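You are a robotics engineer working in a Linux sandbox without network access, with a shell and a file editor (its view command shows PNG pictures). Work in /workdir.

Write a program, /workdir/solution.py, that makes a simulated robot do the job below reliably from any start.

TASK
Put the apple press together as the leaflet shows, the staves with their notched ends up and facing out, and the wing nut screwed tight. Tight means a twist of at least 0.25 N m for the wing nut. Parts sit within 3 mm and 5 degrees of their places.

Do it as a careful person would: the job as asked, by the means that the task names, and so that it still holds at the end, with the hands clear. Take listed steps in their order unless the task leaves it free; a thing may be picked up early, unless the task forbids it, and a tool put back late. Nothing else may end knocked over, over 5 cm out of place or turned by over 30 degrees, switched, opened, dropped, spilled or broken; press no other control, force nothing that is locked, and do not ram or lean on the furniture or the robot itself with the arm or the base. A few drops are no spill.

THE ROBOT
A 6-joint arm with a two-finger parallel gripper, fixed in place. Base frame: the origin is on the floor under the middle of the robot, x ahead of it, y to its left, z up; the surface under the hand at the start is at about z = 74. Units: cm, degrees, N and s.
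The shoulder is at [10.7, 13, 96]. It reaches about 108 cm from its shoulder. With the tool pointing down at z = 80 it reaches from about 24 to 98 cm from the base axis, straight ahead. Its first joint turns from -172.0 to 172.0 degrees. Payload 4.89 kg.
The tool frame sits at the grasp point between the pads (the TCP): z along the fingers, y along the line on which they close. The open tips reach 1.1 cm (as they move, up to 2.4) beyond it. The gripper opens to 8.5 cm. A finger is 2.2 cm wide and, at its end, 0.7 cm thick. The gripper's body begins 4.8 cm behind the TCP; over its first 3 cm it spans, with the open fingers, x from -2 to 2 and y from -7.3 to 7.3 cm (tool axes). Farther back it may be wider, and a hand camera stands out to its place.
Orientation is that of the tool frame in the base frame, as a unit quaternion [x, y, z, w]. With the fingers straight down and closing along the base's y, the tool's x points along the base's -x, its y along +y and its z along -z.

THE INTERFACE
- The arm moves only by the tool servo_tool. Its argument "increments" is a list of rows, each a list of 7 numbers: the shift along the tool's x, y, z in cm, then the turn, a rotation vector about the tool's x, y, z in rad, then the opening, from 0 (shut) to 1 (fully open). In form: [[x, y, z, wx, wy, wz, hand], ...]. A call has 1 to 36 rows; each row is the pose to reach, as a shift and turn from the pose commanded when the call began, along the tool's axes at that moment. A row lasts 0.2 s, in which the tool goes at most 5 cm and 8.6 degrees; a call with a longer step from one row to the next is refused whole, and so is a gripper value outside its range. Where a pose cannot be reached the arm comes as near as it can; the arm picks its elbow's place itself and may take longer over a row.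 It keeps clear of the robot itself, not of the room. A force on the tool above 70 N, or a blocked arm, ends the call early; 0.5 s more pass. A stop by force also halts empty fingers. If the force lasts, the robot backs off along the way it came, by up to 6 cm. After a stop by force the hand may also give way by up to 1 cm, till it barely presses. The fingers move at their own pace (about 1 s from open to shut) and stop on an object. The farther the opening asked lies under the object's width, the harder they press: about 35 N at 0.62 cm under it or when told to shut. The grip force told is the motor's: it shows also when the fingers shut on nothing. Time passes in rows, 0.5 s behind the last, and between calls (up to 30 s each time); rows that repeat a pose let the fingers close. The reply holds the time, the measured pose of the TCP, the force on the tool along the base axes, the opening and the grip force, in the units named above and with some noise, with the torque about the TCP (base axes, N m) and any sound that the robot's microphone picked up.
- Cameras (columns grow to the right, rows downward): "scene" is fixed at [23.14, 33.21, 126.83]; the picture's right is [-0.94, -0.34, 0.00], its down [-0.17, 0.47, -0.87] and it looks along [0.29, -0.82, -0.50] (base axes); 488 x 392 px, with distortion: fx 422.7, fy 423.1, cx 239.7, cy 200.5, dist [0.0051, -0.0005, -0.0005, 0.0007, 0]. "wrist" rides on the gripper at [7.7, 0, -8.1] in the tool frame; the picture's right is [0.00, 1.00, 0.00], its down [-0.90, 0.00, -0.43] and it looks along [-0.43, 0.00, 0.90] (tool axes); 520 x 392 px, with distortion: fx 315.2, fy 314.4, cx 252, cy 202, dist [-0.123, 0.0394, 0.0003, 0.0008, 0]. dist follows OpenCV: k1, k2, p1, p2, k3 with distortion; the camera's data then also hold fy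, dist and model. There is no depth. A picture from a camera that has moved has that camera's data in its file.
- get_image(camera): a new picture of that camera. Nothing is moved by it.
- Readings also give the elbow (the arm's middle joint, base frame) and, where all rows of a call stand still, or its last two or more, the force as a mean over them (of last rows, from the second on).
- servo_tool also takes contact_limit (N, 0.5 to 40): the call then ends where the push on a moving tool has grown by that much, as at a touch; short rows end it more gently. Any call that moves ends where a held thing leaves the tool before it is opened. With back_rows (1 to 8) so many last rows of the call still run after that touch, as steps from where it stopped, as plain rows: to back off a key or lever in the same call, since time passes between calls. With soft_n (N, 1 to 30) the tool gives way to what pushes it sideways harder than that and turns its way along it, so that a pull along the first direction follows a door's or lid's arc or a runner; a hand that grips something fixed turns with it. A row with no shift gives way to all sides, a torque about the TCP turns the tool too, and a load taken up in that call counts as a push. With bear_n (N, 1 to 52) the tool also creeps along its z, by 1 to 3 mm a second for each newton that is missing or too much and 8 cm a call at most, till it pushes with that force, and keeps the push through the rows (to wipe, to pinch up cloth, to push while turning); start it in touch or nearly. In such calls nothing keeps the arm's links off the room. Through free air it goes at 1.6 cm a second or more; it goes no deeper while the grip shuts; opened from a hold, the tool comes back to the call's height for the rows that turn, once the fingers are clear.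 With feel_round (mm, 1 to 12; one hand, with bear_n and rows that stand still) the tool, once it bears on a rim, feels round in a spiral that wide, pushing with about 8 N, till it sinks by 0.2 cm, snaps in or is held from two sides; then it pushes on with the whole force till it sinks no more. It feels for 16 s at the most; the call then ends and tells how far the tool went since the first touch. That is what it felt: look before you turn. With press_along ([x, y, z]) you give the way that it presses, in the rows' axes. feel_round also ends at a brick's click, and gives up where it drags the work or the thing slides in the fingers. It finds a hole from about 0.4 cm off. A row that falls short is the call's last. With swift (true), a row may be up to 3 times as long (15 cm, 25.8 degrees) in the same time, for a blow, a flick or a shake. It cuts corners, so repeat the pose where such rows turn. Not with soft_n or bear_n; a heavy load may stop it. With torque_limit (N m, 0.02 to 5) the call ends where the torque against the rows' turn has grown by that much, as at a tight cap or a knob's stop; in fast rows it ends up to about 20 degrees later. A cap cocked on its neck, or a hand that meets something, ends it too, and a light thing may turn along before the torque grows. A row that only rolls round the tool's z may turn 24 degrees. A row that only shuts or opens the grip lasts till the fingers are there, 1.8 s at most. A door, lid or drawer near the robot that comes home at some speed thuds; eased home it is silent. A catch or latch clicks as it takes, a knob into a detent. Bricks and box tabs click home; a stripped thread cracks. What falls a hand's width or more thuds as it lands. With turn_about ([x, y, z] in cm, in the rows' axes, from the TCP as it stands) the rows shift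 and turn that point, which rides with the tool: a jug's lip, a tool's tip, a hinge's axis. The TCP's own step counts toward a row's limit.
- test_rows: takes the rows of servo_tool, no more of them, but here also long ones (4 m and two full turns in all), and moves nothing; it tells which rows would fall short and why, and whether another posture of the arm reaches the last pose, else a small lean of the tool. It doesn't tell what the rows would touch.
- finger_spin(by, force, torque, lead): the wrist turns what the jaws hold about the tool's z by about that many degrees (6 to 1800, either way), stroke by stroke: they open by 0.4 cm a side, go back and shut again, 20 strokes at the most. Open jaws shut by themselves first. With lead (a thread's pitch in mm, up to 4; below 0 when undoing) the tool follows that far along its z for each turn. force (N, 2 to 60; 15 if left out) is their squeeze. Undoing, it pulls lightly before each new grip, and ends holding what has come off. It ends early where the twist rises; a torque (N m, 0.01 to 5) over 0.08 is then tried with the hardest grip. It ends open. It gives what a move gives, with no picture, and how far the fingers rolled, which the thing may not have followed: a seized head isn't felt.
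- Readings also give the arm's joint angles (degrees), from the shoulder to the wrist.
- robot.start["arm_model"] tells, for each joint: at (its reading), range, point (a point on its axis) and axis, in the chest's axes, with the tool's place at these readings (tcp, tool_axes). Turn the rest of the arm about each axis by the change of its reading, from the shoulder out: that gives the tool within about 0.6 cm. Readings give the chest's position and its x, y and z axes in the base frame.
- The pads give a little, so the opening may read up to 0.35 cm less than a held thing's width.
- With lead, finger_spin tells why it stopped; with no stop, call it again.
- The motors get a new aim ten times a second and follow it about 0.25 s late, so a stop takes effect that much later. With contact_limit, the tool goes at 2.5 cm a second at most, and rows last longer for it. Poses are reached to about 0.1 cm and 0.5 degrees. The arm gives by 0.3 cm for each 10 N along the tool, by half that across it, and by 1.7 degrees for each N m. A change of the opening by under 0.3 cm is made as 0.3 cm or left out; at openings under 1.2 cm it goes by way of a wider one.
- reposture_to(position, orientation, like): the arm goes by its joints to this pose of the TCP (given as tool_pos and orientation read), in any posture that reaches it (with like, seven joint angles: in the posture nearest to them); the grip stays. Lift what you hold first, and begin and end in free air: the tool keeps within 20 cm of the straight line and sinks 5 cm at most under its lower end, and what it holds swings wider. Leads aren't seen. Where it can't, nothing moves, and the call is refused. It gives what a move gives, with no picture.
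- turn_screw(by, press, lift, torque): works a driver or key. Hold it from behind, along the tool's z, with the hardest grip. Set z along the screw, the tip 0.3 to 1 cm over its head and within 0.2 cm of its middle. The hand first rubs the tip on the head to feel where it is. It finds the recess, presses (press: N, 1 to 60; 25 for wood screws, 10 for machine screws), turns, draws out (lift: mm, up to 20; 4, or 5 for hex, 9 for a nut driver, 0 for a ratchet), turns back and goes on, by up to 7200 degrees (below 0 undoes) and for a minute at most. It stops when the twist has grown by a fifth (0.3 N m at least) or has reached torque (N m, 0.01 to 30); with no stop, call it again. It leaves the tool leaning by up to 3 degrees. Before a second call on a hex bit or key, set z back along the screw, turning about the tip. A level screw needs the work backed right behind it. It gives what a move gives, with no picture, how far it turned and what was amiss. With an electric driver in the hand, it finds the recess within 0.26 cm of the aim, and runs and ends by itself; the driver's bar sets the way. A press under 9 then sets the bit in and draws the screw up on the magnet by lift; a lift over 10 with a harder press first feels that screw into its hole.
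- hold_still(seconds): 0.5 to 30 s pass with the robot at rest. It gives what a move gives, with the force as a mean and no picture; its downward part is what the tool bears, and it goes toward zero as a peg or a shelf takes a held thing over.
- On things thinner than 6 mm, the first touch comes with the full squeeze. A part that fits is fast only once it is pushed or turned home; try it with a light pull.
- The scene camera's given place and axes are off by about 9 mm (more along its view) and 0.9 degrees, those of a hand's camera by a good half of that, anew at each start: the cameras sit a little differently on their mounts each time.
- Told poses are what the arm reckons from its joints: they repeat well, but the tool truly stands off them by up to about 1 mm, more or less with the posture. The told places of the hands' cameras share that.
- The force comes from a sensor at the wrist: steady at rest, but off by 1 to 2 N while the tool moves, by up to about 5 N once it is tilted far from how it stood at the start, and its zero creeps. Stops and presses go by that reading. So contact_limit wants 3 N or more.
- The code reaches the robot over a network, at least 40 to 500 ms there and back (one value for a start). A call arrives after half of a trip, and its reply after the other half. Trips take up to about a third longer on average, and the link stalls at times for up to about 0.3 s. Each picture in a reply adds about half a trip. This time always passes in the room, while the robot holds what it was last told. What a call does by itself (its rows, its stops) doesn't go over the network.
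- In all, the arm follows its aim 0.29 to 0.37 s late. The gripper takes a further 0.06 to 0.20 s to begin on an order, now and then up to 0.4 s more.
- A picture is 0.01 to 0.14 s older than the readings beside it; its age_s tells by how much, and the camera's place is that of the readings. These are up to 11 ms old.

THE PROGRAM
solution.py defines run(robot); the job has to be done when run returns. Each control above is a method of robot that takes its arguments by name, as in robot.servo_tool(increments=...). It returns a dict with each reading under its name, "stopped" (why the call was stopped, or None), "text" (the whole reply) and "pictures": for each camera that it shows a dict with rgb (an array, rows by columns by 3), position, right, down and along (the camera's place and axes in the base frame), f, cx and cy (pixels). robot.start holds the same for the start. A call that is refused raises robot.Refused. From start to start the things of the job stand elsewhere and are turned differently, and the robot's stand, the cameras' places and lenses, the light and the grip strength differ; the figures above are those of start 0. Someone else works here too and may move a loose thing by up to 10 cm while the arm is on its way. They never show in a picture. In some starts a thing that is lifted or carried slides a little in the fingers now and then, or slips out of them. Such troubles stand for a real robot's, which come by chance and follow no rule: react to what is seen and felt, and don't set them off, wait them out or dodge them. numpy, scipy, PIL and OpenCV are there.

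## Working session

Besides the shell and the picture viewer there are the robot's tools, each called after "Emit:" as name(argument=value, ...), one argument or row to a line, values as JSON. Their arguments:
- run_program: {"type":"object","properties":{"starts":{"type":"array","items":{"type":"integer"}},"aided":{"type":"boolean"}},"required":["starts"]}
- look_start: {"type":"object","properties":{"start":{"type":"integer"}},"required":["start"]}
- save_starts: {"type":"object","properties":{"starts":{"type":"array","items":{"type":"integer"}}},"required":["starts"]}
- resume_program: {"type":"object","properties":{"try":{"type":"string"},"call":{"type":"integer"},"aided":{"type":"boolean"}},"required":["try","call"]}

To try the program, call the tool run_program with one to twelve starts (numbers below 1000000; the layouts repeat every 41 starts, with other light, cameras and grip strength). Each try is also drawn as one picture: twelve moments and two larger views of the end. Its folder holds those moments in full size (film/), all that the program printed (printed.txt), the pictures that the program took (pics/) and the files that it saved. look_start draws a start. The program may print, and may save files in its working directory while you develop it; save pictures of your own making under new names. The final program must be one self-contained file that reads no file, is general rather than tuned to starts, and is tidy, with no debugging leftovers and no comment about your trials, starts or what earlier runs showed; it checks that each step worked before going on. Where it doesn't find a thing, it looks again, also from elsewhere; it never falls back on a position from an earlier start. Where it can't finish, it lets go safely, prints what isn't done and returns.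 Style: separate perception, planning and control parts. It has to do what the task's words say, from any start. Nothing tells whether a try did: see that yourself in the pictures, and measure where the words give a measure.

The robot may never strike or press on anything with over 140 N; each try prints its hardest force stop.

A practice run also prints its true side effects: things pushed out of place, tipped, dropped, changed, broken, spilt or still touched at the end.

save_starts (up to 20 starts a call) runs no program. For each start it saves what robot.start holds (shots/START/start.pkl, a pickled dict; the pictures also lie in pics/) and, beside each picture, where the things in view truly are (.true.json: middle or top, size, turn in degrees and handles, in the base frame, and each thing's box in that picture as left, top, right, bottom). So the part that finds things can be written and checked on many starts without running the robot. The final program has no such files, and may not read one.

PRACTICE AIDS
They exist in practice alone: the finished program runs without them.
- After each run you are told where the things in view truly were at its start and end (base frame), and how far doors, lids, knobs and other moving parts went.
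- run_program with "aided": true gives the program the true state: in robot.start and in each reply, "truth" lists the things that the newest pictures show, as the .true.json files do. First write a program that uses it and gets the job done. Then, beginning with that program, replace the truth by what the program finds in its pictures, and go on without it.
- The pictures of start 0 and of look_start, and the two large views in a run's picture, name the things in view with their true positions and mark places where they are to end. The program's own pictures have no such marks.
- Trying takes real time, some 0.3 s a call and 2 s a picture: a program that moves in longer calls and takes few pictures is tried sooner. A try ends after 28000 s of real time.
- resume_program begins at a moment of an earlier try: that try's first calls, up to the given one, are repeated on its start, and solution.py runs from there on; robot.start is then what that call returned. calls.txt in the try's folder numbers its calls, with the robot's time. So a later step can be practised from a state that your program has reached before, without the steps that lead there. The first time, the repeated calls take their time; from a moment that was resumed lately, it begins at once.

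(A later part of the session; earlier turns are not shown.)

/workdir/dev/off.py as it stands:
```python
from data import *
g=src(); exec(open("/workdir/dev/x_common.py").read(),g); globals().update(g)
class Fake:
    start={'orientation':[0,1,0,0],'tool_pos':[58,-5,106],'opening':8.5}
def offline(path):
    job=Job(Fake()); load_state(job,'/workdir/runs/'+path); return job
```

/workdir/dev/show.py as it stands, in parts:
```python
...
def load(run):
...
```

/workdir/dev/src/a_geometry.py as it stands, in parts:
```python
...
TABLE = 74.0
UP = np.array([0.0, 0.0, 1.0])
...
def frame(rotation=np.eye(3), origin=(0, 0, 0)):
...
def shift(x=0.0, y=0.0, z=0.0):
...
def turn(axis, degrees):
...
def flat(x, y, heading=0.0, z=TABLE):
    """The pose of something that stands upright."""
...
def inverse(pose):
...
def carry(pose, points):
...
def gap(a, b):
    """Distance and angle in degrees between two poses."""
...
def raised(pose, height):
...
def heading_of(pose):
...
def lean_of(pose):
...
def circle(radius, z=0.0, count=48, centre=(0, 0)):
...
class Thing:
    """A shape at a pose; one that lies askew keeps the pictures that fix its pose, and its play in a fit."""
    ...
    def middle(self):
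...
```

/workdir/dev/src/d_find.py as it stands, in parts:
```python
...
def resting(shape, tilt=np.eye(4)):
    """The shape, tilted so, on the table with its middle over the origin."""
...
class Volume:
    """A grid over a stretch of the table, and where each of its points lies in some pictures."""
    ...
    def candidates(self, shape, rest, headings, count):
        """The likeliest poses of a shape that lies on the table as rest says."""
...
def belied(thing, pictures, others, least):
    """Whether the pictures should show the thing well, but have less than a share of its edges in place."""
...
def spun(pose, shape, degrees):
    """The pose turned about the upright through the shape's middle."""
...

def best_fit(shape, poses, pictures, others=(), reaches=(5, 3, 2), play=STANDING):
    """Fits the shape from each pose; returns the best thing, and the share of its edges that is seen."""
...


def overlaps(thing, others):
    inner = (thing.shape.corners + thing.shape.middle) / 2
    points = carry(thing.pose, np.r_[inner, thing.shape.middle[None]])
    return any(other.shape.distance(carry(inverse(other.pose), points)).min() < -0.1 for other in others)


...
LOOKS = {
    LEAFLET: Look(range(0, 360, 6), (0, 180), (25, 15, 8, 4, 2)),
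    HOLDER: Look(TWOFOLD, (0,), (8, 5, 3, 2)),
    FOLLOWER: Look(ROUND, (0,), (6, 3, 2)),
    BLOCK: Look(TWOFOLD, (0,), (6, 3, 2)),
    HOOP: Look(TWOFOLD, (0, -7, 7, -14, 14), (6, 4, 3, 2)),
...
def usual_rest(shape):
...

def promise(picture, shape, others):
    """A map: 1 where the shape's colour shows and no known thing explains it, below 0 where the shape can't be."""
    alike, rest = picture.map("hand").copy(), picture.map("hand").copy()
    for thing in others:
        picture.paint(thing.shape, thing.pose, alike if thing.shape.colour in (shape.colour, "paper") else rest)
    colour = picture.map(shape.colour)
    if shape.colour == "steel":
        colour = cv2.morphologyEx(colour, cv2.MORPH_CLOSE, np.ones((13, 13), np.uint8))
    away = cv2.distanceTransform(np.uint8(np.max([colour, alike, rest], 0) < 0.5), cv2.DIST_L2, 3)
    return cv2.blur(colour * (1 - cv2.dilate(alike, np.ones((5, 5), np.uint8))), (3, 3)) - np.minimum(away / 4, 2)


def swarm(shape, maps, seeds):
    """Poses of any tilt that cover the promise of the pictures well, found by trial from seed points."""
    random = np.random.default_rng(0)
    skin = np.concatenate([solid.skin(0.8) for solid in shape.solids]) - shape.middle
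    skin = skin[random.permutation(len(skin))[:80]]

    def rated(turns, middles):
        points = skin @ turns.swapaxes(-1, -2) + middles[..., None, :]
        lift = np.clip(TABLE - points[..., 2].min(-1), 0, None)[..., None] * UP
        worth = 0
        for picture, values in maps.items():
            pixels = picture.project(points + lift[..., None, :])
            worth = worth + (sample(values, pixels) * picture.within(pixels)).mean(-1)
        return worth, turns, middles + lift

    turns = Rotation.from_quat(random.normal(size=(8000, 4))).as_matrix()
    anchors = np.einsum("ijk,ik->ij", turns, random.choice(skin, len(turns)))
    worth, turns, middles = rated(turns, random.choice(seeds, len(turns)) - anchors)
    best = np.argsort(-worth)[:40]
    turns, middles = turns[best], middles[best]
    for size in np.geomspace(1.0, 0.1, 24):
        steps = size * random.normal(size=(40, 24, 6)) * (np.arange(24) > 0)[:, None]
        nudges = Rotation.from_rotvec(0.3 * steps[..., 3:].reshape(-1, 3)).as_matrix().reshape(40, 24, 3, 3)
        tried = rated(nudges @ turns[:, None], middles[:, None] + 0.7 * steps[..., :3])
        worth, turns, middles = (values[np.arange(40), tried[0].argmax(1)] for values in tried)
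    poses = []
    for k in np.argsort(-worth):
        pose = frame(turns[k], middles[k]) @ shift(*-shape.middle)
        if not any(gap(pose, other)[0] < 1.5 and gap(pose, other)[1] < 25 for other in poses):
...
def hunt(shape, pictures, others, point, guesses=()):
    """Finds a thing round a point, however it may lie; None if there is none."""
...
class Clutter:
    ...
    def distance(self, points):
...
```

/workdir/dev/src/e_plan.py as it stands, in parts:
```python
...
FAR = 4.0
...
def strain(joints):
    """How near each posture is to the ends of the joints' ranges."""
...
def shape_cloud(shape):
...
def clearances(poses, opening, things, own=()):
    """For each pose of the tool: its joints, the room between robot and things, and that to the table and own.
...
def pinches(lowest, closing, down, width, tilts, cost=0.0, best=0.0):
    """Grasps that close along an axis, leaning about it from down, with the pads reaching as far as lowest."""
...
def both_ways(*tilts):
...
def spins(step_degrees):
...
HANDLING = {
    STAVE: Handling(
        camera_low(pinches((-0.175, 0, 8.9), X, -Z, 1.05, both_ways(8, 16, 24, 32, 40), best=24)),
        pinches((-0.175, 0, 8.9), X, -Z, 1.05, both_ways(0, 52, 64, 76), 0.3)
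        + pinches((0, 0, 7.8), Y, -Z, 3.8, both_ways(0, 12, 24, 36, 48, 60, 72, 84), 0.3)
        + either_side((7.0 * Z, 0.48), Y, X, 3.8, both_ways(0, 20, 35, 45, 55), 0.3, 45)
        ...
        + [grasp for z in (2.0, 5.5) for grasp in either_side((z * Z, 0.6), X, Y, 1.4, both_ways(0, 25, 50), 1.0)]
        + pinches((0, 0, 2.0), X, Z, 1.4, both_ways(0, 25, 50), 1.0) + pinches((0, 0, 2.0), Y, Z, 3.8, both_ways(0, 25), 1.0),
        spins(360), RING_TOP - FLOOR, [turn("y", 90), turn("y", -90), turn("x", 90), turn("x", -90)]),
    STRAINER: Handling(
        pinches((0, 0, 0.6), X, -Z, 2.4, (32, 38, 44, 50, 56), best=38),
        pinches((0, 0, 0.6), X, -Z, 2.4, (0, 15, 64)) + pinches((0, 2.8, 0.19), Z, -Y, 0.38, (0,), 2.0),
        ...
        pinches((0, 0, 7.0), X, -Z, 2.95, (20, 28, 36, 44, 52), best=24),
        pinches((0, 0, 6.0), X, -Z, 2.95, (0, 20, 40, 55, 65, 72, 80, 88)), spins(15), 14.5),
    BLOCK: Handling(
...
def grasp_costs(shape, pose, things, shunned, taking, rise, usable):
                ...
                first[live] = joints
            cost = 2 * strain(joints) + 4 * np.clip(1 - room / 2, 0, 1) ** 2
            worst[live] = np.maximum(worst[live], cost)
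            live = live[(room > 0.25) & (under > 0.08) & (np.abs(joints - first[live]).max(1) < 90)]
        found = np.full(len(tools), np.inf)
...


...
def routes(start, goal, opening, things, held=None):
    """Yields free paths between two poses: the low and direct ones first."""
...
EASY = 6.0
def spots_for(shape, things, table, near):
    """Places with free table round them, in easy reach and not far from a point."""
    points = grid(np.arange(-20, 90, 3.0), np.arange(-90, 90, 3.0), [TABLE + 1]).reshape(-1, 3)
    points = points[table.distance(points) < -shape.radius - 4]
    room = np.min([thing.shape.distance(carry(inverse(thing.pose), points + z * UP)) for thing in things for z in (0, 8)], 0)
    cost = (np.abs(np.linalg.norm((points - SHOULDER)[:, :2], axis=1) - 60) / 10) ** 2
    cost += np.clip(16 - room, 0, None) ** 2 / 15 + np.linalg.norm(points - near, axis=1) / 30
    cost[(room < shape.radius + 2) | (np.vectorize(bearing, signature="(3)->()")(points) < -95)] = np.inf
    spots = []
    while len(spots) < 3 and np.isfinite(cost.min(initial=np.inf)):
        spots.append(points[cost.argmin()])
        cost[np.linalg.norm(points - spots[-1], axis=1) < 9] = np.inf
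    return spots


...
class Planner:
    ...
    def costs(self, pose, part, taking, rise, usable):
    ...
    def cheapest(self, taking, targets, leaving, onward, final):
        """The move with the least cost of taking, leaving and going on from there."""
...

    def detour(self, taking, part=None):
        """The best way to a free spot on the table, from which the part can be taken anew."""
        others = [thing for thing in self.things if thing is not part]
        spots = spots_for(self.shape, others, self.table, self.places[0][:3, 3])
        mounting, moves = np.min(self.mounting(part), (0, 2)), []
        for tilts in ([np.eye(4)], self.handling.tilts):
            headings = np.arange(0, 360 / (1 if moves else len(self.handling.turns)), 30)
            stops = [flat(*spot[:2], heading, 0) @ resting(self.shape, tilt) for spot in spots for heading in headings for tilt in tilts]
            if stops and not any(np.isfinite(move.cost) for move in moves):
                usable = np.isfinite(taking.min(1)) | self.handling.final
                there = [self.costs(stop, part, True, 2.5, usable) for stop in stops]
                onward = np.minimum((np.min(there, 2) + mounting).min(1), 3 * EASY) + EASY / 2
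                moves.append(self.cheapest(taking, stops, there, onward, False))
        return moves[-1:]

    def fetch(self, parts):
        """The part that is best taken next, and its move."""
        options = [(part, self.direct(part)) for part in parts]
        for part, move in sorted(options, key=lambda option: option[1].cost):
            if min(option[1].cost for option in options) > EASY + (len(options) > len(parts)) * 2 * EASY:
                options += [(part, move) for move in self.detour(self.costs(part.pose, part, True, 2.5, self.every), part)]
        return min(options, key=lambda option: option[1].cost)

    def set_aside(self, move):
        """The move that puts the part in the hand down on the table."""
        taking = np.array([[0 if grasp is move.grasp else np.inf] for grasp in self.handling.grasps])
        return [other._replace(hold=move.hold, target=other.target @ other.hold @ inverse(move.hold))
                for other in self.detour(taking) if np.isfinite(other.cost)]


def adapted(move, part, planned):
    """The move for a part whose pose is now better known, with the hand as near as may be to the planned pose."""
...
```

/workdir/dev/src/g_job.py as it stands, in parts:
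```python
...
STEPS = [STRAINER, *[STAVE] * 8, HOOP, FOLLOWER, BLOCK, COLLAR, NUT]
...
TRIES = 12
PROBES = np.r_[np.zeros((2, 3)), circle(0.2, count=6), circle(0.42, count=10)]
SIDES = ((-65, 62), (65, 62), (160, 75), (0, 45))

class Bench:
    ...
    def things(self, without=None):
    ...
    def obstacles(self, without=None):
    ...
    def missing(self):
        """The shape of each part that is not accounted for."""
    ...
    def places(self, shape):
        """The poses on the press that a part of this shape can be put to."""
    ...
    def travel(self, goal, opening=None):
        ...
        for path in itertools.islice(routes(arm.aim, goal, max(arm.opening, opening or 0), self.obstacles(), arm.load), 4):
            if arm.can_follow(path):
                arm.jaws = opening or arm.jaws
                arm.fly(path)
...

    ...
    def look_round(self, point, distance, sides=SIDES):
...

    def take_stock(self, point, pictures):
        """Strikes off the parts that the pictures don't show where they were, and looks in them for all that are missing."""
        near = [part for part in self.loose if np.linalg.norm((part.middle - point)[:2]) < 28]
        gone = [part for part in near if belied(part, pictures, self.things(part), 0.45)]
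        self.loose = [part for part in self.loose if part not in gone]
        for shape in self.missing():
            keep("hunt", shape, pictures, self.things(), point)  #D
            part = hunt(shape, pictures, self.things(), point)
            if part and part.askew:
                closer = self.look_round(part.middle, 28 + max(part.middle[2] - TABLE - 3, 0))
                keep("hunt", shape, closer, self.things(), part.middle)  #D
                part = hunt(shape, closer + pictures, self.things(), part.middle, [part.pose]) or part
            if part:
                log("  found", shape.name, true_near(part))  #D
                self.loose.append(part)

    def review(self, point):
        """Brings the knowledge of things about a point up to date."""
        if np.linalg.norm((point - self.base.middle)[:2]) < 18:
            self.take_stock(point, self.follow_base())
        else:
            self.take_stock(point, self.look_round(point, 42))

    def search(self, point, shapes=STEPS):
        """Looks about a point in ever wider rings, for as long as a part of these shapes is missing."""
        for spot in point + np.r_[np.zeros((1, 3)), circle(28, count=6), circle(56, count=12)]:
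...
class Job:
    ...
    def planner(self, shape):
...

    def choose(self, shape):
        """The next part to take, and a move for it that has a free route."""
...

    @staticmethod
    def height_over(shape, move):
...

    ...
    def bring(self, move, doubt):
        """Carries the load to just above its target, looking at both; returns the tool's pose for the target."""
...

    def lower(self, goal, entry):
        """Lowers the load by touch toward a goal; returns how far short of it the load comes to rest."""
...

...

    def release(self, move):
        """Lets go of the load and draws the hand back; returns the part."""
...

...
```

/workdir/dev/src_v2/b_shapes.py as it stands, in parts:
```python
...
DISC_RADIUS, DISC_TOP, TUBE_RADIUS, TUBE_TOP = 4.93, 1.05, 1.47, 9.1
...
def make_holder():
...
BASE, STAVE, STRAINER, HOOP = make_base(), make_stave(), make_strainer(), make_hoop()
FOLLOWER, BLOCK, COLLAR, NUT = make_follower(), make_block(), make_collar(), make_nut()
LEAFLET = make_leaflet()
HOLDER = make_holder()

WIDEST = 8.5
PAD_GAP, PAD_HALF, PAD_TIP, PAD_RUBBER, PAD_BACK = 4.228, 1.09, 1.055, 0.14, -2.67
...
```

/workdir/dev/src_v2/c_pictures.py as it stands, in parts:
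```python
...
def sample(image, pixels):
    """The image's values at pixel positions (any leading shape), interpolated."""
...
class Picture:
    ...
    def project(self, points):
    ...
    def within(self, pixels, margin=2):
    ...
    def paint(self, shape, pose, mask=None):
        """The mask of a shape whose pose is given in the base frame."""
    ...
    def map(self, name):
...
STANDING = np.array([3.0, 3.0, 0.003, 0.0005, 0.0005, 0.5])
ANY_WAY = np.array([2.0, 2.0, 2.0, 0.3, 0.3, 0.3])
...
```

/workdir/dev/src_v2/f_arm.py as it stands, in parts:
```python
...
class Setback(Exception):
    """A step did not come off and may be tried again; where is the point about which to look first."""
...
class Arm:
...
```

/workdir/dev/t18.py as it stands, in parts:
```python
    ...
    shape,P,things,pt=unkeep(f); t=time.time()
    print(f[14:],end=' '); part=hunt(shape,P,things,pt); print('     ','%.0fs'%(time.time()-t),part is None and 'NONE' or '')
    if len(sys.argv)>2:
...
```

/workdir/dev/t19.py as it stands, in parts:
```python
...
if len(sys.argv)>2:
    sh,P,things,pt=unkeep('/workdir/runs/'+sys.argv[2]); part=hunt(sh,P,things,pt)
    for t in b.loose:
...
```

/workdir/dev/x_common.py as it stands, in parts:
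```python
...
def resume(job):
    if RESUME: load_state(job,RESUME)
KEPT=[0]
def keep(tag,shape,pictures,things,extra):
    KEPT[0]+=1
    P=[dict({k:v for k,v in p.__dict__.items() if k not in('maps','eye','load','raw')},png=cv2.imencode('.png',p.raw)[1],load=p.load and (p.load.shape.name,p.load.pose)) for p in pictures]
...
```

```bash
cd /workdir/dev; python3 - <<'E'
p='src/d_find.py'; s=open(p).read()
a=s.index('def promise'); b=s.index('FAST = ')
s=s[:a]+'''def promise(picture, shape, others):
    """A map: 1 where the shape's colour shows and no known thing explains it, below 0 where the shape can't be."""
    explained, covered = picture.map("hand").copy(), picture.map("hand").copy()
    for thing in others:
        mask = picture.paint(thing.shape, thing.pose)
        alike = thing.shape.colour in (shape.colour, "paper")
        covered = np.maximum(covered, mask)
        explained = np.maximum(explained, mask if alike else mask * (picture.map(thing.shape.colour) > 0.3))
    colour = picture.map(shape.colour)
    if shape.colour == "steel":
        colour = cv2.morphologyEx(colour, cv2.MORPH_CLOSE, np.ones((13, 13), np.uint8))
    else:
        colour = np.where(cv2.dilate(explained, np.ones((5, 5), np.uint8)) > 0, np.minimum(colour, 0), colour)
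    away = cv2.distanceTransform(np.uint8(np.maximum(picture.map(shape.colour), np.maximum(colour, covered)) < 0.5), cv2.DIST_L2, 3)
    return cv2.blur(colour, (3, 3)) - np.minimum(away / 4, 2)


OTHER_RESTS = {
    STAVE: [turn("y", 90), turn("y", -90), turn("x", 90), turn("x", -90), turn("x", 180)],
    STRAINER: [turn("x", 180)],
    FOLLOWER: [FOLLOWER_ON_SIDE],
    BLOCK: [turn("x", 90), turn("y", 90)],
    NUT: [np.eye(4), turn("x", -90)],
}


def rests_near(thing):
    """The poses in which a thing would be at rest on the table, about where it is and pointing as it does."""
    poses = []
    for rest in [usual_rest(thing.shape), *(resting(thing.shape, tilt) for tilt in OTHER_RESTS.get(thing.shape, ()))]:
        axis = turn("y", -90 * (abs(rest[2, 2]) < 0.7))
        heading = heading_of(thing.pose @ axis) - heading_of(rest @ axis)
        poses += [flat(*thing.middle[:2], heading + half, 0) @ rest for half in (0, 180)]
    return poses


class Hunt:
    """The search for one thing about a point, however it may lie."""

    def __init__(self, shape, pictures, others, point):
        self.shape, self.pictures, self.others, self.area = shape, pictures, others, (point[:2] - 32, point[:2] + 32)
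        self.maps = {picture: promise(picture, shape, others) for picture in pictures}
        self.skin = np.random.default_rng(0).permutation(np.concatenate([solid.skin(0.8) for solid in shape.solids]))[:80]
        self.volume = Volume(pictures, *self.area, np.arange(0.4, 24, 0.8), 0.8)
        self.cells = self.volume.points + self.volume.layers[:, None, None, None] * UP
        self.room = room_at(self.cells, others)

    def worth(self, points):
        """How well sets of points cover the promise of the pictures and keep out of other things."""
        index = (points - self.cells[0, 0, 0])[..., [2, 0, 1]].reshape(-1, 3).T / self.volume.cell
        worth = 4 * ndimage.map_coordinates(self.room, index, order=1, mode="nearest").clip(-1, 0).reshape(points.shape[:-1])
        for picture, values in self.maps.items():
            pixels = picture.project(points)
            worth += sample(values, pixels) * picture.within(pixels) / len(self.maps)
        return worth.mean(-1)

    def swarm(self):
        """Poses of any tilt that have much worth, found by trial from the cells where the promise is greatest."""
        random, skin = np.random.default_rng(0), self.skin - self.shape.middle
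        votes = self.volume.votes(self.maps.get) * (self.room > 0.2)
        seeds = self.cells[votes > max(1.2, 0.6 * votes.max())]
        if not len(seeds):
            return []

        def rated(turns, middles):
            points = skin @ turns.swapaxes(-1, -2) + middles[..., None, :]
            lift = np.clip(TABLE - points[..., 2].min(-1), 0, None)[..., None] * UP
            return self.worth(points + lift[..., None, :]), turns, middles + lift

        turns = Rotation.from_quat(random.normal(size=(8000, 4))).as_matrix()
        anchors = np.einsum("ijk,ik->ij", turns, random.choice(skin, len(turns)))
        worth, turns, middles = rated(turns, random.choice(seeds, len(turns)) - anchors)
        best = np.argsort(-worth)[:40]
        turns, middles = turns[best], middles[best]
        for size in np.geomspace(1.0, 0.1, 24):
            steps = size * random.normal(size=(40, 24, 6)) * (np.arange(24) > 0)[:, None]
            nudges = Rotation.from_rotvec(0.3 * steps[..., 3:].reshape(-1, 3)).as_matrix().reshape(40, 24, 3, 3)
            tried = rated(nudges @ turns[:, None], middles[:, None] + 0.7 * steps[..., :3])
            worth, turns, middles = (values[np.arange(40), tried[0].argmax(1)] for values in tried)
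        poses = []
        for k in np.argsort(-worth):
            pose = frame(turns[k], middles[k]) @ shift(*-self.shape.middle)
            if not any(gap(pose, other)[0] < 1.5 and gap(pose, other)[1] < 25 for other in poses):
                poses.append(pose)
        return poses[:5]

    def fits(self, poses, play):
        """The fits from these poses that the pictures bear out and that rest on something, with their marks."""
        found = []
        for pose in poses:
            thing, share = best_fit(self.shape, [pose], self.pictures, self.others, (6, 4, 3, 2), play)
            points = carry(thing.pose, 0.9 * self.skin + 0.1 * self.shape.middle)
            worth, room = self.worth(points), np.minimum(room_at(points, self.others), points[:, 2] - TABLE)
            if share > 0.35 and worth > 0.08 and -0.7 < room.min() < 0.9:
                thing.play, thing.note = play, "%.2f %.2f %.2f" % (share, worth, room.min())  #D
                thing.play = play
                found.append((share + 0.2 * worth + 0.03 * thing.pose[2, 2] + 0.05 * (play is STANDING), thing))
        return sorted(found, key=lambda pair: -pair[0])

    def result(self, guesses=()):
        """The thing, or None if it is not there."""
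        shape, look = self.shape, LOOKS[self.shape]
        usual = Volume(self.pictures, *self.area).candidates(shape, usual_rest(shape), look.headings, 12)
        usual = [pose for pose in usual if not overlaps(Thing(shape, pose), self.others)][:2]
        usual = [spun(pose, shape, degrees) for pose in usual for degrees in look.spins]
        tilted = [*guesses, *self.swarm()]
        flips = [turned_about_middle(shape, axis, angle) for axis, angle in zip("xxyz", (0, 180, 180, 180))]
        nudges = [turned_about_middle(shape, axis, angle) for axis in "xyz" for angle in (-30, -12, 12, 30)]
        free = self.fits(usual + [pose @ flip for pose in tilted for flip in flips], ANY_WAY)
        leads = [thing for _, thing in free[:1]] + [Thing(shape, pose) for pose in tilted[:2]]
        lying = self.fits(usual + [pose for lead in leads for pose in rests_near(lead)], STANDING)
        for changes in (nudges, flips, nudges):
            if free and not (lying and lying[0][0] > 1.0):
                free = sorted(free + self.fits([free[0][1].pose @ change for change in changes], ANY_WAY), key=lambda pair: -pair[0])
        mark, thing = max(lying + free, key=lambda pair: pair[0], default=(0, None))
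        if thing:  #D
            log("  hunt %s %.2f" % (shape.name, mark), thing.middle, "down", thing.pose[2, :3], "free" * (thing.play is ANY_WAY), thing.note)  #D
        if thing and (thing.play is ANY_WAY or lean_of(thing.pose @ inverse(usual_rest(shape))) > 5):
            thing.askew = self.pictures
        return thing


'''+s[b:]
s=s.replace('''def best_fit(''','''def turned_about_middle(shape, axis, degrees):
    return shift(*shape.middle) @ turn(axis, degrees) @ shift(*-shape.middle)


def best_fit(''')
s=s.replace('''def overlaps(thing, others):
    inner = (thing.shape.corners + thing.shape.middle) / 2
    points = carry(thing.pose, np.r_[inner, thing.shape.middle[None]])
    return any(other.shape.distance(carry(inverse(other.pose), points)).min() < -0.1 for other in others)
''','''def room_at(points, things):
    """The distance of each point from the nearest of the things; below zero inside one."""
    distances = [thing.shape.distance(carry(inverse(thing.pose), points)) for thing in things]
    return np.min(distances, 0) if things else np.full(points.shape[:-1], 99.0)


def overlaps(thing, others):
    inner = (thing.shape.corners + thing.shape.middle) / 2
    return room_at(carry(thing.pose, np.r_[inner, thing.shape.middle[None]]), others).min() < -0.1
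''')
open(p,'w').write(s)
p='src/b_shapes.py'; s=open(p).read()
s=s.replace('''HOLDER = make_holder()
''','''HOLDER = make_holder()
FOLLOWER_ON_SIDE = turn("y", 90 + np.degrees(np.arctan2(DISC_RADIUS - TUBE_RADIUS, TUBE_TOP - DISC_TOP)))
''')
open(p,'w').write(s)
p='src/g_job.py'; s=open(p).read()
s=s.replace("hunt(shape, pictures, self.things(), point)","Hunt(shape, pictures, self.things(), point).result()")
s=s.replace("hunt(shape, closer + pictures, self.things(), part.middle, [part.pose])","Hunt(shape, closer + pictures, self.things(), part.middle).result([part.pose])")
open(p,'w').write(s)
E
sed -i 's/part=hunt(shape,P,things,pt)/part=Hunt(shape,P,things,pt).result()/; s/part=hunt(sh,P,things,pt)/part=Hunt(sh,P,things,pt).result()/' t18.py t19.py
sed -i "s/print(f\[14:\],end=' '); \(.*\); print('     ','%.0fs'%(time.time()-t),part is None and 'NONE' or '')/print(f[14:-4].replace('start','').replace('hunt_',''),end=' '); \1; part is None and print('NONE',shape.name)/" t18.py
(python3 t18.py '026_start2[126]/hunt*.pkl' > /tmp/a.txt &  python3 t18.py '026_start2[345]/hunt*.pkl' > /tmp/b.txt; wait); sed 's/  */ /g; s/hunt//' /tmp/a.txt /tmp/b.txt
```

```text
026_21/0123_1  strainer 1.24 [ 88.45 -13.91 75.15] down [ 0. -0. 1.] 1.00 0.78 0.12
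026_21/0210_3  stave 1.13 [58.13 12.43 75.88] down [ 0. -1. -0.] 0.91 0.86 0.19
026_21/0240_4  stave 0.99 [58.14 12.43 75.88] down [ 0. -1. 0.] 0.78 0.81 0.19
026_21/0342_6 NONE stave
026_21/0377_7 NONE stave
026_21/0404_8  stave 0.63 [106.71 -14.04 89.53] down [0.91 0.16 0.38] free 0.59 0.16 0.73
026_21/0438_9 NONE stave
026_21/0474_10 NONE stave
026_21/0490_11 NONE stave
026_21/0498_12 NONE stave
026_21/0505_13 NONE stave
026_21/0539_14 NONE stave
026_21/0566_15  stave 0.51 [117.24 -56.41 77.82] down [ 0.27 -0.69 0.67] free 0.35 0.68 -0.69
026_21/0580_16 NONE stave
026_21/0748_20  stave 1.04 [75.41 20.7 74.7 ] down [ 1. -0. -0.] 0.83 0.77 0.07
026_21/0781_21  stave 1.14 [75.4 20.69 74.7 ] down [1. 0. 0.] 0.90 0.97 0.07
026_21/0781_22 NONE stave
026_21/0829_23 NONE stave
026_21/0863_24  stave 0.61 [124.63 -36.12 76.81] down [ 0.31 -0.89 -0.34] free 0.57 0.23 -0.50
026_21/0911_25  stave 0.71 [116.92 -55.32 76.95] down [-0.59 -0.56 -0.58] free 0.68 0.22 -0.66
026_21/0948_26 NONE stave
026_21/0965_27  stave 0.79 [124.79 -45.85 77.7 ] down [-0.62 -0.52 0.58] free 0.63 0.70 -0.16
026_21/0987_28 NONE stave
026_21/1022_29 NONE stave
026_21/1061_30 NONE stave
026_21/1099_31  stave 0.45 [113.7 -48.46 78.49] down [-0.39 0.14 -0.91] free 0.40 0.39 0.02
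026_21/1117_32  stave 0.55 [121.05 -58.83 77.49] down [-0.5 0.72 0.48] free 0.41 0.64 0.06
026_21/1144_33  stave 0.63 [123.49 -35.21 77.63] down [-0.32 -0.86 0.4 ] free 0.56 0.29 0.17
026_22/0112_1  strainer 1.24 [87.2 34.7 75.15] down [-0. -0. 1.] 1.00 0.81 0.11
026_22/0406_10  stave 0.82 [60.08 42.16 83.49] down [ 0.46 -0.25 0.85] free 0.69 0.49 0.02
026_22/0438_11 NONE stave
026_22/0462_12  stave 0.52 [119.59 39.86 78.95] down [-0.48 -0.47 -0.74] free 0.41 0.67 0.78
026_22/0483_13 NONE stave
026_22/0514_14 NONE stave
026_22/0549_15 NONE stave
026_22/0583_16 NONE stave
026_22/0618_17 NONE stave
026_22/0631_18  stave 0.67 [129.03 32.87 77.5 ] down [-0.47 0.64 0.61] free 0.52 0.67 -0.48
026_22/0639_19 NONE stave
026_22/0723_21  stave 1.04 [43.8 52.24 75.94] down [-0.97 0. 0.25] free 0.85 0.93 0.13
026_22/0754_22  stave 0.53 [43.82 52.82 77.73] down [-0.51 -0.83 0.23] free 0.36 0.82 0.41
026_22/0858_24  stave 1.20 [24.07 62.52 74.7 ] down [-1. -0. -0.] 0.97 0.93 0.07
026_22/0883_25  stave 1.17 [24.06 62.55 74.7 ] down [-1. -0. -0.] 0.93 0.99 0.07
026_26/0122_2 NONE strainer
026_26/0153_3  strainer 0.59 [ 65.53 -40.15 81.95] down [0.21 0.97 0.12] free 0.44 0.74 -0.39
026_26/0176_4 NONE strainer
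026_26/0206_5 NONE strainer
026_26/0239_6 NONE strainer
026_26/0273_7 NONE strainer
026_26/0295_8 NONE strainer
026_26/0307_9 NONE strainer
026_26/0326_10  strainer 0.56 [110.64 18.82 77.6 ] down [ 0.25 0.96 -0.1 ] free 0.46 0.51 -0.42
026_26/0345_11 NONE strainer
026_23/0226_3  stave 1.14 [ 68.08 -15.06 74.7 ] down [-1. -0. -0.] 0.92 0.80 0.07
026_23/0258_4  stave 1.11 [ 68.13 -15.08 74.7 ] down [-1. 0. -0.] 0.87 0.93 0.07
026_23/0258_5  stave 1.19 [75.31 -7.93 74.7 ] down [ 1. -0. -0.] 0.96 0.92 0.07
026_23/0303_6  stave 1.19 [75.37 -7.94 74.7 ] down [ 1. -0. -0.] 0.94 0.98 0.07
026_23/0411_8  stave 1.15 [ 65.58 -21.99 74.7 ] down [ 1. -0. -0.] 0.93 0.87 0.07
026_23/0443_9  stave 1.16 [ 65.63 -21.99 74.7 ] down [ 1. -0. -0.] 0.93 0.93 0.07
026_23/0559_11  stave 1.17 [ 40.75 -18.59 74.7 ] down [ 1. -0. -0.] 0.94 0.86 0.07
026_23/0593_12  stave 1.15 [ 40.74 -18.58 74.66] down [ 1. -0. -0.01] free 0.95 0.98 -0.01
026_23/0841_17  stave 1.16 [74.35 -7.46 74.7 ] down [ 1. -0. -0.] 0.92 0.93 0.07
026_23/0873_18  stave 1.18 [74.35 -7.45 74.7 ] down [ 1. -0. -0.] 0.94 0.98 0.07
026_23/1106_23  stave 1.15 [65.96 3.2 74.7 ] down [-1. -0. -0.] 0.91 0.92 0.07
026_23/1137_24  stave 1.14 [65.99 3.2 74.7 ] down [-1. 0. 0.] 0.90 0.98 0.07
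026_23/1286_27  hoop 0.91 [ 50.07 -54.25 74.86] down [0. 0. 1.] 0.78 0.28 0.09
026_23/1411_29  follower 1.21 [ 60. -54.88 78.55] down [ 0. -0. 1.] 0.97 0.80 0.45
026_23/1602_34  wing nut 1.20 [ 33.95 -59.9 75.16] down [-0. 1. -0.] 0.96 0.94 0.12
026_24/0108_1  strainer 1.21 [66.89 53.37 75.15] down [-0. -0. 1.] 0.99 0.73 0.11
026_24/0152_2  strainer 1.23 [65.49 53.25 75.15] down [-0. 0. 1.] 0.99 0.77 0.12
026_24/0416_6  stave 1.17 [41.92 62.3 74.7 ] down [ 1. -0. -0.] 0.94 0.89 0.07
026_24/0446_7  stave 1.09 [41.92 62.3 74.7 ] down [ 1. 0. -0.] 0.85 0.98 0.07
026_24/0553_9  stave 1.00 [43.67 35.01 75.88] down [ 0. 1. -0.] 0.81 0.73 0.19
026_24/0586_10  stave 1.00 [43.7 34.99 75.88] down [-0. 1. -0.] 0.77 0.86 0.19
026_24/0847_16  stave 1.16 [28.96 43.72 74.7 ] down [-1. 0. -0.] 0.92 0.93 0.07
026_24/0877_17  stave 1.15 [28.98 43.71 74.7 ] down [-1. -0. -0.] 0.91 0.99 0.07
026_24/0989_19  stave 1.13 [19.01 64.41 74.7 ] down [ 1. -0. -0.] 0.90 0.92 0.07
026_24/1018_20  stave 1.16 [19.04 64.39 74.7 ] down [ 1. -0. -0.] 0.91 0.98 0.07
026_24/1162_24  stave 1.08 [-8.06 57.04 74.7 ] down [-1. -0. -0.] 0.84 0.94 0.07
026_24/1201_25  stave 1.08 [-8.01 57.04 74.7 ] down [-1. -0. 0.] 0.83 0.98 0.07
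026_24/1354_29  follower 1.22 [87.56 54.04 78.55] down [-0. 0. 1.] 0.94 0.98 0.46
026_24/1477_32  collar 1.25 [29.6 39.57 74.59] down [ 0. -0. 1.] 0.97 0.99 0.06
026_24/1591_35  wing nut 1.19 [63.87 30.07 75.16] down [-0. -1. 0.] 0.95 0.94 0.12
026_24/1617_36  wing nut 1.18 [63.91 30.09 75.16] down [-0. -1. 0.] 0.94 0.97 0.12
026_25/0131_1  strainer 1.23 [52.19 68.71 75.15] down [-0. -0. 1.] 0.99 0.82 0.11
026_25/0226_3  stave 1.09 [21.2 70.89 74.7 ] down [-1. 0. -0.] 0.88 0.81 0.07
026_25/0256_4  stave 1.11 [21.2 70.94 74.7 ] down [-1. -0. -0.] 0.87 0.98 0.07
026_25/0558_10  stave 1.18 [19.01 49.29 75.88] down [ 0. -1. -0.] 0.96 0.86 0.19
026_25/0592_11  stave 1.10 [18.99 49.24 75.88] down [ 0. -1. 0.] 0.89 0.82 0.19
026_25/0811_16  stave 1.17 [ 7.83 36.38 74.7 ] down [-1. 0. -0.] 0.94 0.92 0.07
026_25/0849_17  stave 1.19 [ 7.79 36.37 74.7 ] down [-1. 0. -0.] 0.95 0.98 0.07
026_25/0985_20  hoop 0.98 [44.72 46.21 74.86] down [-0. 0. 1.] 0.83 0.37 0.09
026_25/1105_22  follower 1.21 [59.32 74.46 77.15] down [-0.92 -0. -0.39] 0.99 0.90 0.35
026_25/1130_23  follower 1.17 [59.32 74.42 77.29] down [-0.12 -0.91 -0.4 ] free 0.99 0.96 0.48
```

```bash
cd /workdir/dev; python3 - <<'E'
p='src/d_find.py'; s=open(p).read()
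s=s.replace('''    def __init__(self, shape, pictures, others, point):
        self.shape, self.pictures, self.others, self.area = shape, pictures, others, (point[:2] - 32, point[:2] + 32)
''','''    def __init__(self, shape, pictures, others, point, clutter=()):
        self.shape, self.pictures, self.others, self.area = shape, pictures, others, (point[:2] - 32, point[:2] + 32)
''')
s=s.replace("self.room = room_at(self.cells, others)","self.room = room_at(self.cells, [*others, *clutter])")
s=s.replace("if share > 0.35 and worth","if share > 0.4 and worth")
open(p,'w').write(s)

p='src/g_job.py'; s=open(p).read()
a=s.index('    def take_stock'); b=s.index('    def review')
s=s[:a]+'''    def take_stock(self, point, pictures):
        """Strikes off the parts that the pictures don't show where they were, and looks in them for all that are missing."""
        near = [part for part in self.loose if np.linalg.norm((part.middle - point)[:2]) < 28]
        gone = [part for part in near if belied(part, pictures, self.things(part), 0.45)]
        self.loose = [part for part in self.loose if part not in gone]
        for shape in self.missing() if pictures else ():
            keep("hunt", shape, pictures, self.things(), point)  #D
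            part = Hunt(shape, pictures, self.things(), point, self.clutter).result(self.places(shape))
            if part and part.askew:
                closer = self.look_round(part.middle, 28 + max(part.middle[2] - TABLE - 3, 0))
                keep("hunt", shape, closer + pictures, self.things(), part.middle)  #D
                part = Hunt(shape, closer + pictures, self.things(), part.middle, self.clutter).result([part.pose])
                part = None if not closer or part and belied(part, closer, self.things(), 0.4) else part
            if part and self.table.distance(part.middle) < 0:
                log("  found", shape.name, true_near(part))  #D
                (self.mounted if self.in_place(part) else self.loose).append(part)

    def in_place(self, part):
        """Whether a part whose turn it is sits in a place on the press."""
        if part.shape is NUT or part.shape is not STEPS[len(self.mounted)]:
            return False
        gaps = [gap(place @ like_turn(part.shape, place, part.pose), part.pose) for place in self.places(part.shape)]
        return any(distance < 0.25 and angle < 3 for distance, angle in gaps)

'''+s[b:]
a=s.index('    def lower'); b=s.index('    def release')
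s=s[:a]+'''    def lower(self, goal, entry, pushes=4):
        """Lowers the load by touch toward a goal, pushing a little harder at each stop; returns how far short it ends."""
        arm, stops = self.arm, 0
        arm.line_up(raised(goal, entry + 0.6), arm.load.pose[:3, 3])
        short, unloaded = entry + 0.6, arm.reading["contact_force"][2]
        while stops < pushes and short > -1.2:
            if short > entry - 0.5 > 0.3:
                stopped = arm.feel_toward(raised(arm.aim, entry - 0.8 - short), 0.2, 4 + 3 * stops)
            elif short > 1.2:
                stopped = arm.feel_toward(raised(arm.aim, 0.6 - short), 0.5, 7 + 2 * stops)
            else:
                stopped = arm.feel_toward(raised(arm.aim, -1.5 - short), 0.2, 5 + 2 * stops)
            short, stops = arm.pose[2, 3] - goal[2, 3], stops + stopped
            say(arm, "down %s" % loc(goal @ arm.load.pose, arm.pose @ arm.load.pose))  #D
            if stopped and short < 0.3 or arm.reading["contact_force"][2] > unloaded + 12:
                break
        return short

    def seat(self, move):
        """Lowers the load into its place; where it lands on a rim, looks again and feels round for the way in."""
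        arm, name = self.arm, self.arm.load.shape.name
        for k, offset in enumerate(PROBES):
            if not offset.any():
                goal = self.bring(move, float(k == 0))
            short = self.lower(shift(*move.target[:3, :3] @ offset) @ goal, move.entry, 2 if offset.any() else 4)
            log("   seat %d short %.2f" % (k, short), "err", (inverse(flat(0, 0, heading_of(goal), 0))[:3, :3] @ off(goal @ arm.load.pose, arm.pose @ arm.load.pose)[:3])[:2])  #D
            if -1.0 < short < min(0.55 * move.entry, 0.8):
                return
            arm.glide(raised(arm.pose, move.entry + 0.8 - short), 1.0)
        self.shunned.append(move.target @ move.hold)
        raise Setback(f"the {name} would not go into its place", self.bench.base.middle)

'''+s[b:]
s=s.replace('''PROBES = np.r_[np.zeros((2, 3)), circle(0.2, count=6), circle(0.42, count=10)]
''','''LOOK = np.zeros((1, 3))
PROBES = np.r_[LOOK, LOOK, circle(0.18, count=4)[[1, 3, 0, 2]], LOOK, circle(0.33, count=8)[[2, 6, 1, 5, 3, 7, 0, 4]]]
''')
s=s.replace('''            if arm.can_follow(path):
''','''            log("NOTE path refused", arm.robot.test_rows(increments=arm.rows(path[np.unique(np.linspace(0, len(path) - 1, 30).astype(int))]))["text"][:300]) if arm.load and not arm.can_follow(path) else 0  #D
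            if arm.can_follow(path):
''')
open(p,'w').write(s)

p='src/e_plan.py'; s=open(p).read()
a=s.index('def adapted');
s=s[:a]+'''def like_turn(shape, pose, other):
    """The turn that leaves a shape looking the same and brings its pose nearest to another."""
    turns = HANDLING[shape].turns
    turns = spins(1) if len(turns) > 2 else turns
    return turns[(pose @ turns * other)[:, :3, :3].sum((1, 2)).argmax()]


def adapted(move, part, planned):
    """The move for a part whose pose is now better known, with the hand as near as may be to the planned pose."""
    spin = like_turn(part.shape, part.pose, planned @ inverse(move.hold))
    return move._replace(hold=spin @ move.hold, target=move.target @ inverse(spin))
'''
s=s.replace('''(0, 20, 40, 55, 65, 72, 80, 88)), spins(15), 14.5),''','''(0, 20, 40, 55, 65, 72, 80, 88, 100, 113, 130)), spins(15), 14.5,
        [FOLLOWER_ON_SIDE]),''')
s=s.replace('''    spots = []
    while len(spots) < 3 and np.isfinite(cost.min(initial=np.inf)):
        spots.append(points[cost.argmin()])
        cost[np.linalg.norm(points - spots[-1], axis=1) < 9] = np.inf
    return spots
''','''    while np.isfinite(cost.min(initial=np.inf)):
        spot = points[cost.argmin()]
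        cost[np.linalg.norm(points - spot, axis=1) < 9] = np.inf
        yield spot
''')
s=s.replace('''    """Places with free table round them, in easy reach and not far from a point."""''','''    """Yields places with free table round them; first those in easy reach and not far from a point."""''')
s=s.replace('''    room = np.min([thing.shape.distance(carry(inverse(thing.pose), points + z * UP)) for thing in things for z in (0, 8)], 0)
''','''    room = np.minimum(room_at(points, things), room_at(points + 8 * UP, things))
''')
s=s.replace("points = points[table.distance(points) < -shape.radius - 4]","points = points[table.distance(points) < -shape.radius - 3]")
a=s.index('    def detour'); b=s.index('    def fetch')
s=s[:a]+'''    def detour(self, taking, part=None):
        """The best way, if there is one, to a free spot on the table from which the part can be taken anew."""
        others = [thing for thing in self.things if thing is not part]
        spots = list(itertools.islice(spots_for(self.shape, others, self.table, self.places[0][:3, 3]), 12))
        mounting, moves = np.min(self.mounting(part), (0, 2)), []
        usable = np.isfinite(taking.min(1)) | self.handling.final

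        def best_at(spots, tilts, span):
            stops = [flat(*spot[:2], heading, 0) @ resting(self.shape, tilt)
                     for spot in spots for heading in np.arange(0, span, 20) for tilt in tilts]
            there = [self.costs(stop, part, True, 2.5, usable) for stop in stops]
            onward = np.minimum((np.min(there, 2) + mounting).min(1), 3 * EASY) + EASY / 2
            return self.cheapest(taking, stops, there, onward, False)

        for first in range(0, len(spots) if np.isfinite(taking.min()) else 0, 3):
            moves.append(best_at(spots[first:first + 3], [np.eye(4)], 360 / len(self.handling.turns)))
            if moves[-1].cost < 3 * EASY:
                break
        if moves and self.handling.tilts and not any(np.isfinite(move.cost) for move in moves):
            moves.append(best_at(spots[:2], self.handling.tilts, 360))
        return sorted([move for move in moves if np.isfinite(move.cost)], key=lambda move: move.cost)[:1]

'''+s[b:]
s=s.replace('''                for other in self.detour(taking) if np.isfinite(other.cost)]''','''                for other in self.detour(taking)]''')
open(p,'w').write(s)
E
python3 t19.py 026_start21/state_649.pkl; cat > t20.py <<'E'
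import sys,time
exec(open('off.py').read())
job=offline(sys.argv[1]); b=job.bench
sh,P,things,pt=unkeep('/workdir/runs/'+sys.argv[2]); part=Hunt(sh,P,things,pt,b.clutter).result(b.places(sh))
print(b.in_place(part)); b.loose=[t for t in things if t.shape in STEPS and not any(gap(t.pose,m.pose)[0]<1 for m in b.mounted)]+[part]
t=time.time(); part,move=job.planner(sh).fetch([part]); print(time.time()-t,move.cost,move.final,move.grasp.width,lean_of(part.pose@move.hold),move.target[:3,2:].T)
E
python3 t20.py 026_start25/state_547.pkl 026_start25/hunt_1105_22.pkl; python3 t20.py 026_start26/state_37.pkl 026_start26/hunt_0122_2.pkl;  python3 t20.py 026_start22/state_230.pkl 026_start22/hunt_0406_10.pkl
```

```text
stave [ 79.  -39.   79.5] cost 8.5 False lean 45
3.016908884048462 Grasp(pose=array([[ 0.71, -0.  , -0.71,  1.89],
       [ 0.  , -1.  , -0.  ,  0.  ],
       [-0.71, -0.  , -0.71,  7.74],
       [ 0.  ,  0.  ,  0.  ,  1.  ]]), width=3.8, cost=0.3, berth=2.4) [[ -0.77  -0.64   0.    70.  ]
 [  0.64  -0.77   0.   -42.  ]
 [  0.     0.     1.    74.  ]
 [  0.     0.     0.     1.  ]]
  hunt follower 1.21 [59.32 74.46 77.15] down [-0.92 -0.   -0.39]  0.99 0.90 0.35
False
6.727477312088013 21.202576808156444 False 2.95 166.2092973156323 [[-0.16 -0.9  -0.39]
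 [55.73 49.12 78.94]]
  hunt strainer 1.18 [ 66.44 -40.12  78.13] down [-0. -0.  1.] free 1.00 0.76 -0.09
True
0.5072619915008545 3.928235811928558 True 2.4 141.98599676353152 [[ -0.     0.     1.  ]
 [ 66.48 -40.11  77.  ]]
  hunt stave 0.82 [60.08 42.16 83.49] down [ 0.46 -0.25  0.85] free 0.69 0.49 0.02
False
0.47295403480529785 inf True 1.05 144.31716363315448 [[-0.   -0.    1.  ]
 [58.96 35.37 77.  ]]
```

```bash
cd /workdir/dev; cat > t22.py <<'E'
import sys,time
exec(open('off.py').read())
job=offline(sys.argv[1]); b=job.bench
sh,P,things,pt=unkeep('/workdir/runs/'+sys.argv[2]); part=Hunt(sh,P,things,pt,b.clutter).result(b.places(sh))
print(part.pose)
for low in (7.8,8.5,9.2,9.8):
  for cl,w,x in ((Y,3.8,-.2*(low>8.6)),(X,1.05,-.175)):
    G=pinches((x,0,low),cl,-Z,w,range(-96,97,12)); T=np.array([part.pose@g.pose for g in G])
    R=np.array([clearances(T@shift(z=-k),w+.9,things,[part])[1:] for k in (0,2,4.5,9)]).min(0)
    k=np.minimum(R[0],R[1]+.17).argmax(); print(low,w,range(-96,97,12)[k//2],R[:,k],[(t.shape.name,round(clearances(T[k][None],w+.9,[t])[1][0],2)) for t in things if clearances(T[k][None],w+.9,[t])[1][0]<.5])
E
python3 t22.py 026_start22/state_230.pkl 026_start22/hunt_0406_10.pkl
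```

```text
  hunt stave 0.82 [60.08 42.16 83.49] down [ 0.46 -0.25  0.85] free 0.69 0.49 0.02
[[-0.75 -0.63  0.22 58.86]
 [ 0.48 -0.74 -0.48 44.78]
 [ 0.46 -0.25  0.85 78.81]
 [ 0.    0.    0.    1.  ]]
7.8 3.8 -36 [-0.17  0.47] [('base', np.float64(-0.02)), ('stave', np.float64(-0.17))]
7.8 1.05 0 [-0.45  0.12] [('base', np.float64(-0.45)), ('stave', np.float64(0.35))]
8.5 3.8 -48 [-0.09  0.47] [('base', np.float64(0.33)), ('stave', np.float64(-0.08))]
8.5 1.05 48 [-0.39  0.13] [('base', np.float64(-0.3)), ('stave', np.float64(-0.39)), ('stave', np.float64(-0.11))]
9.2 3.8 -60 [0.09 0.47] [('base', np.float64(0.27)), ('stave', np.float64(0.12))]
9.2 1.05 12 [-0.39  0.48] [('base', np.float64(-0.39)), ('stave', np.float64(0.2))]
9.8 3.8 -72 [0.12 0.47] [('base', np.float64(0.12)), ('stave', np.float64(0.18))]
9.8 1.05 0 [-0.45  0.47] [('base', np.float64(-0.45))]
```

```bash
cd /workdir/dev; python3 - <<'E'
p='src/e_plan.py'; s=open(p).read()
s=s.replace('''        + pinches((0, 0, 2.0), X, Z, 1.4, both_ways(0, 25, 50), 1.0) + pinches((0, 0, 2.0), Y, Z, 3.8, both_ways(0, 25), 1.0),
''','''        + pinches((0, 0, 2.0), X, Z, 1.4, both_ways(0, 25, 50), 1.0)
        + pinches((0, 0, 1.7), Y, Z, 3.8, both_ways(0, 20, 40, 60, 75), 2.0)
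        + pinches((-0.2, 0, 9.4), Y, -Z, 3.8, both_ways(0, 20, 40, 60, 72), 2.0),
''')
s=s.replace('''            cost = 2 * strain(joints) + 4 * np.clip(1 - room / 2, 0, 1) ** 2
''','''            cost = 2 * strain(joints) + 4 * np.clip(1 - room / 2, 0, 1) ** 2 + 6 * (room < 0.25)
''')
s=s.replace("live = live[(room > 0.25) & (under > 0.08)","live = live[(room > 0.25 * (berth > 1)) & (under > 0.08)")
s=s.replace('''                options += [(part, move) for move in self.detour(self.costs(part.pose, part, True, 2.5, self.every), part)]
''','''                options += [(part, move) for move in self.shift_aside(part)]
''')
s=s.replace('''    def set_aside(self, move):''','''    def shift_aside(self, part):
        """The move, if there is one, that takes a part to a free spot."""
        return self.detour(self.costs(part.pose, part, True, 2.5, self.every), part)

    def set_aside(self, move):''')
s=s.replace('"""The move that puts the part in the hand down on the table."""','"""The move, if there is one, that puts the part in the hand down on the table."""')
open(p,'w').write(s)
p='src/g_job.py'; s=open(p).read()
a=s.index('    def choose'); b=s.index('    @staticmethod')
s=s[:a]+'''    def options(self, parts):
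        """Yields the best move for one of the parts; if there is none, moves that clear their neighbours away."""
        part, move = self.planner(parts[0].shape).fetch(parts)
        if np.isfinite(move.cost):
            yield part, move
        for part, other in itertools.product(parts, self.bench.loose):
            if other not in parts and shape_cloud(part.shape).distance(part.pose[None], [other])[0] < FAR:
                yield from ((other, move) for move in self.planner(other.shape).shift_aside(other))

    def choose(self, shape):
        """The next part to take, and a move for it that has a free route."""
        bench = self.bench
        parts = [part for part in bench.loose if part.shape is shape]
        for _ in range(6 if parts else 0):
            part, move = next(self.options(parts), (None, None))
            if not part:
                break
            log(part.shape.name, part.middle, "cost %.1f" % move.cost, move.final, "lean %.0f" % (180 - lean_of(part.pose @ move.hold)))  #D
            start = raised(part.pose, 2.5) @ move.hold
            goal = raised(move.target, self.height_over(part.shape, move)) @ move.hold
            if next(routes(start, goal, move.grasp.width, bench.obstacles(part), Thing(part.shape, inverse(move.hold))), None) is not None:
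                return part, move
            self.shunned += [part.pose @ move.hold, move.target @ move.hold]
        raise Setback(f"found no way to move the {shape.name}", parts[0].middle if parts else bench.base.middle)

'''+s[b:]
open(p,'w').write(s)
p='x_common.py'; s=open(p).read()
s=s.replace("    if RESUME: load_state(job,RESUME)\n","""    if RESUME:
        load_state(job,RESUME); a=job.arm
        if gap(a.aim,a.pose)[0]>.5: a.aim,a.samples,a.jaws=a.pose,0,0.0
""")
open(p,'w').write(s)
E
cat > go.sh <<'E'
#!/bin/bash
# go.sh RESUME_PATH|- 'RATE dict'
cd /workdir/dev
if [ "$1" = "-" ]; then R=None; else R="'/workdir/runs/$1'"; fi
sed -i "s|^RESUME=.*|RESUME=$R|" x_common.py; sed -i '$ d' x_common.py; echo "RATE=$2" >> x_common.py
python3 build.py x_common.py; python3 -c "import ast;ast.parse(open('/workdir/solution.py').read())"; tail -2 x_common.py | cut -c1-80
E
chmod +x go.sh; tail -c 60 x_common.py; echo; ./go.sh 026_start22/state_230.pkl '{}'; python3 t20.py 026_start22/state_230.pkl 026_start22/hunt_0406_10.pkl; grep -n " 38[0-9]\.[0-9]" ../runs/026_start22/calls.txt | cut -c1-100; grep -n " 10[78][0-9]\.[0-9]" ../runs/026_start25/calls.txt | cut -c1-100
```

```text
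,a.load.shape.name
RATE={'*':0.7,'stave':0.4,'rows':(4,24)}

    if rng.random()<RATE.get(a.load.shape.name,RATE['*']): FUSE[:]=int(rng.integ
RATE={}
  hunt stave 0.82 [60.08 42.16 83.49] down [ 0.46 -0.25  0.85] free 0.69 0.49 0.02
False
0.479992151260376 inf True 1.05 144.31716363315448 [[-0.   -0.    1.  ]
 [58.96 35.37 77.  ]]
238:238 380.1 s servo_tool
239:239 380.1 s test_rows
240:240 383.7 s servo_tool
241:241 385.4 s servo_tool
242:242 385.4 s test_rows
552:552 1070.0 s servo_tool
553:553 1070.3 s get_image
554:554 1073.1 s servo_tool
555:555 1075.1 s servo_tool
556:556 1076.7 s servo_tool
557:557 1077.1 s test_rows
558:558 1080.0 s servo_tool
559:559 1082.4 s servo_tool
560:560 1082.7 s test_rows
561:561 1087.5 s servo_tool
562:562 1087.9 s get_image
563:563 1088.3 s test_rows
```

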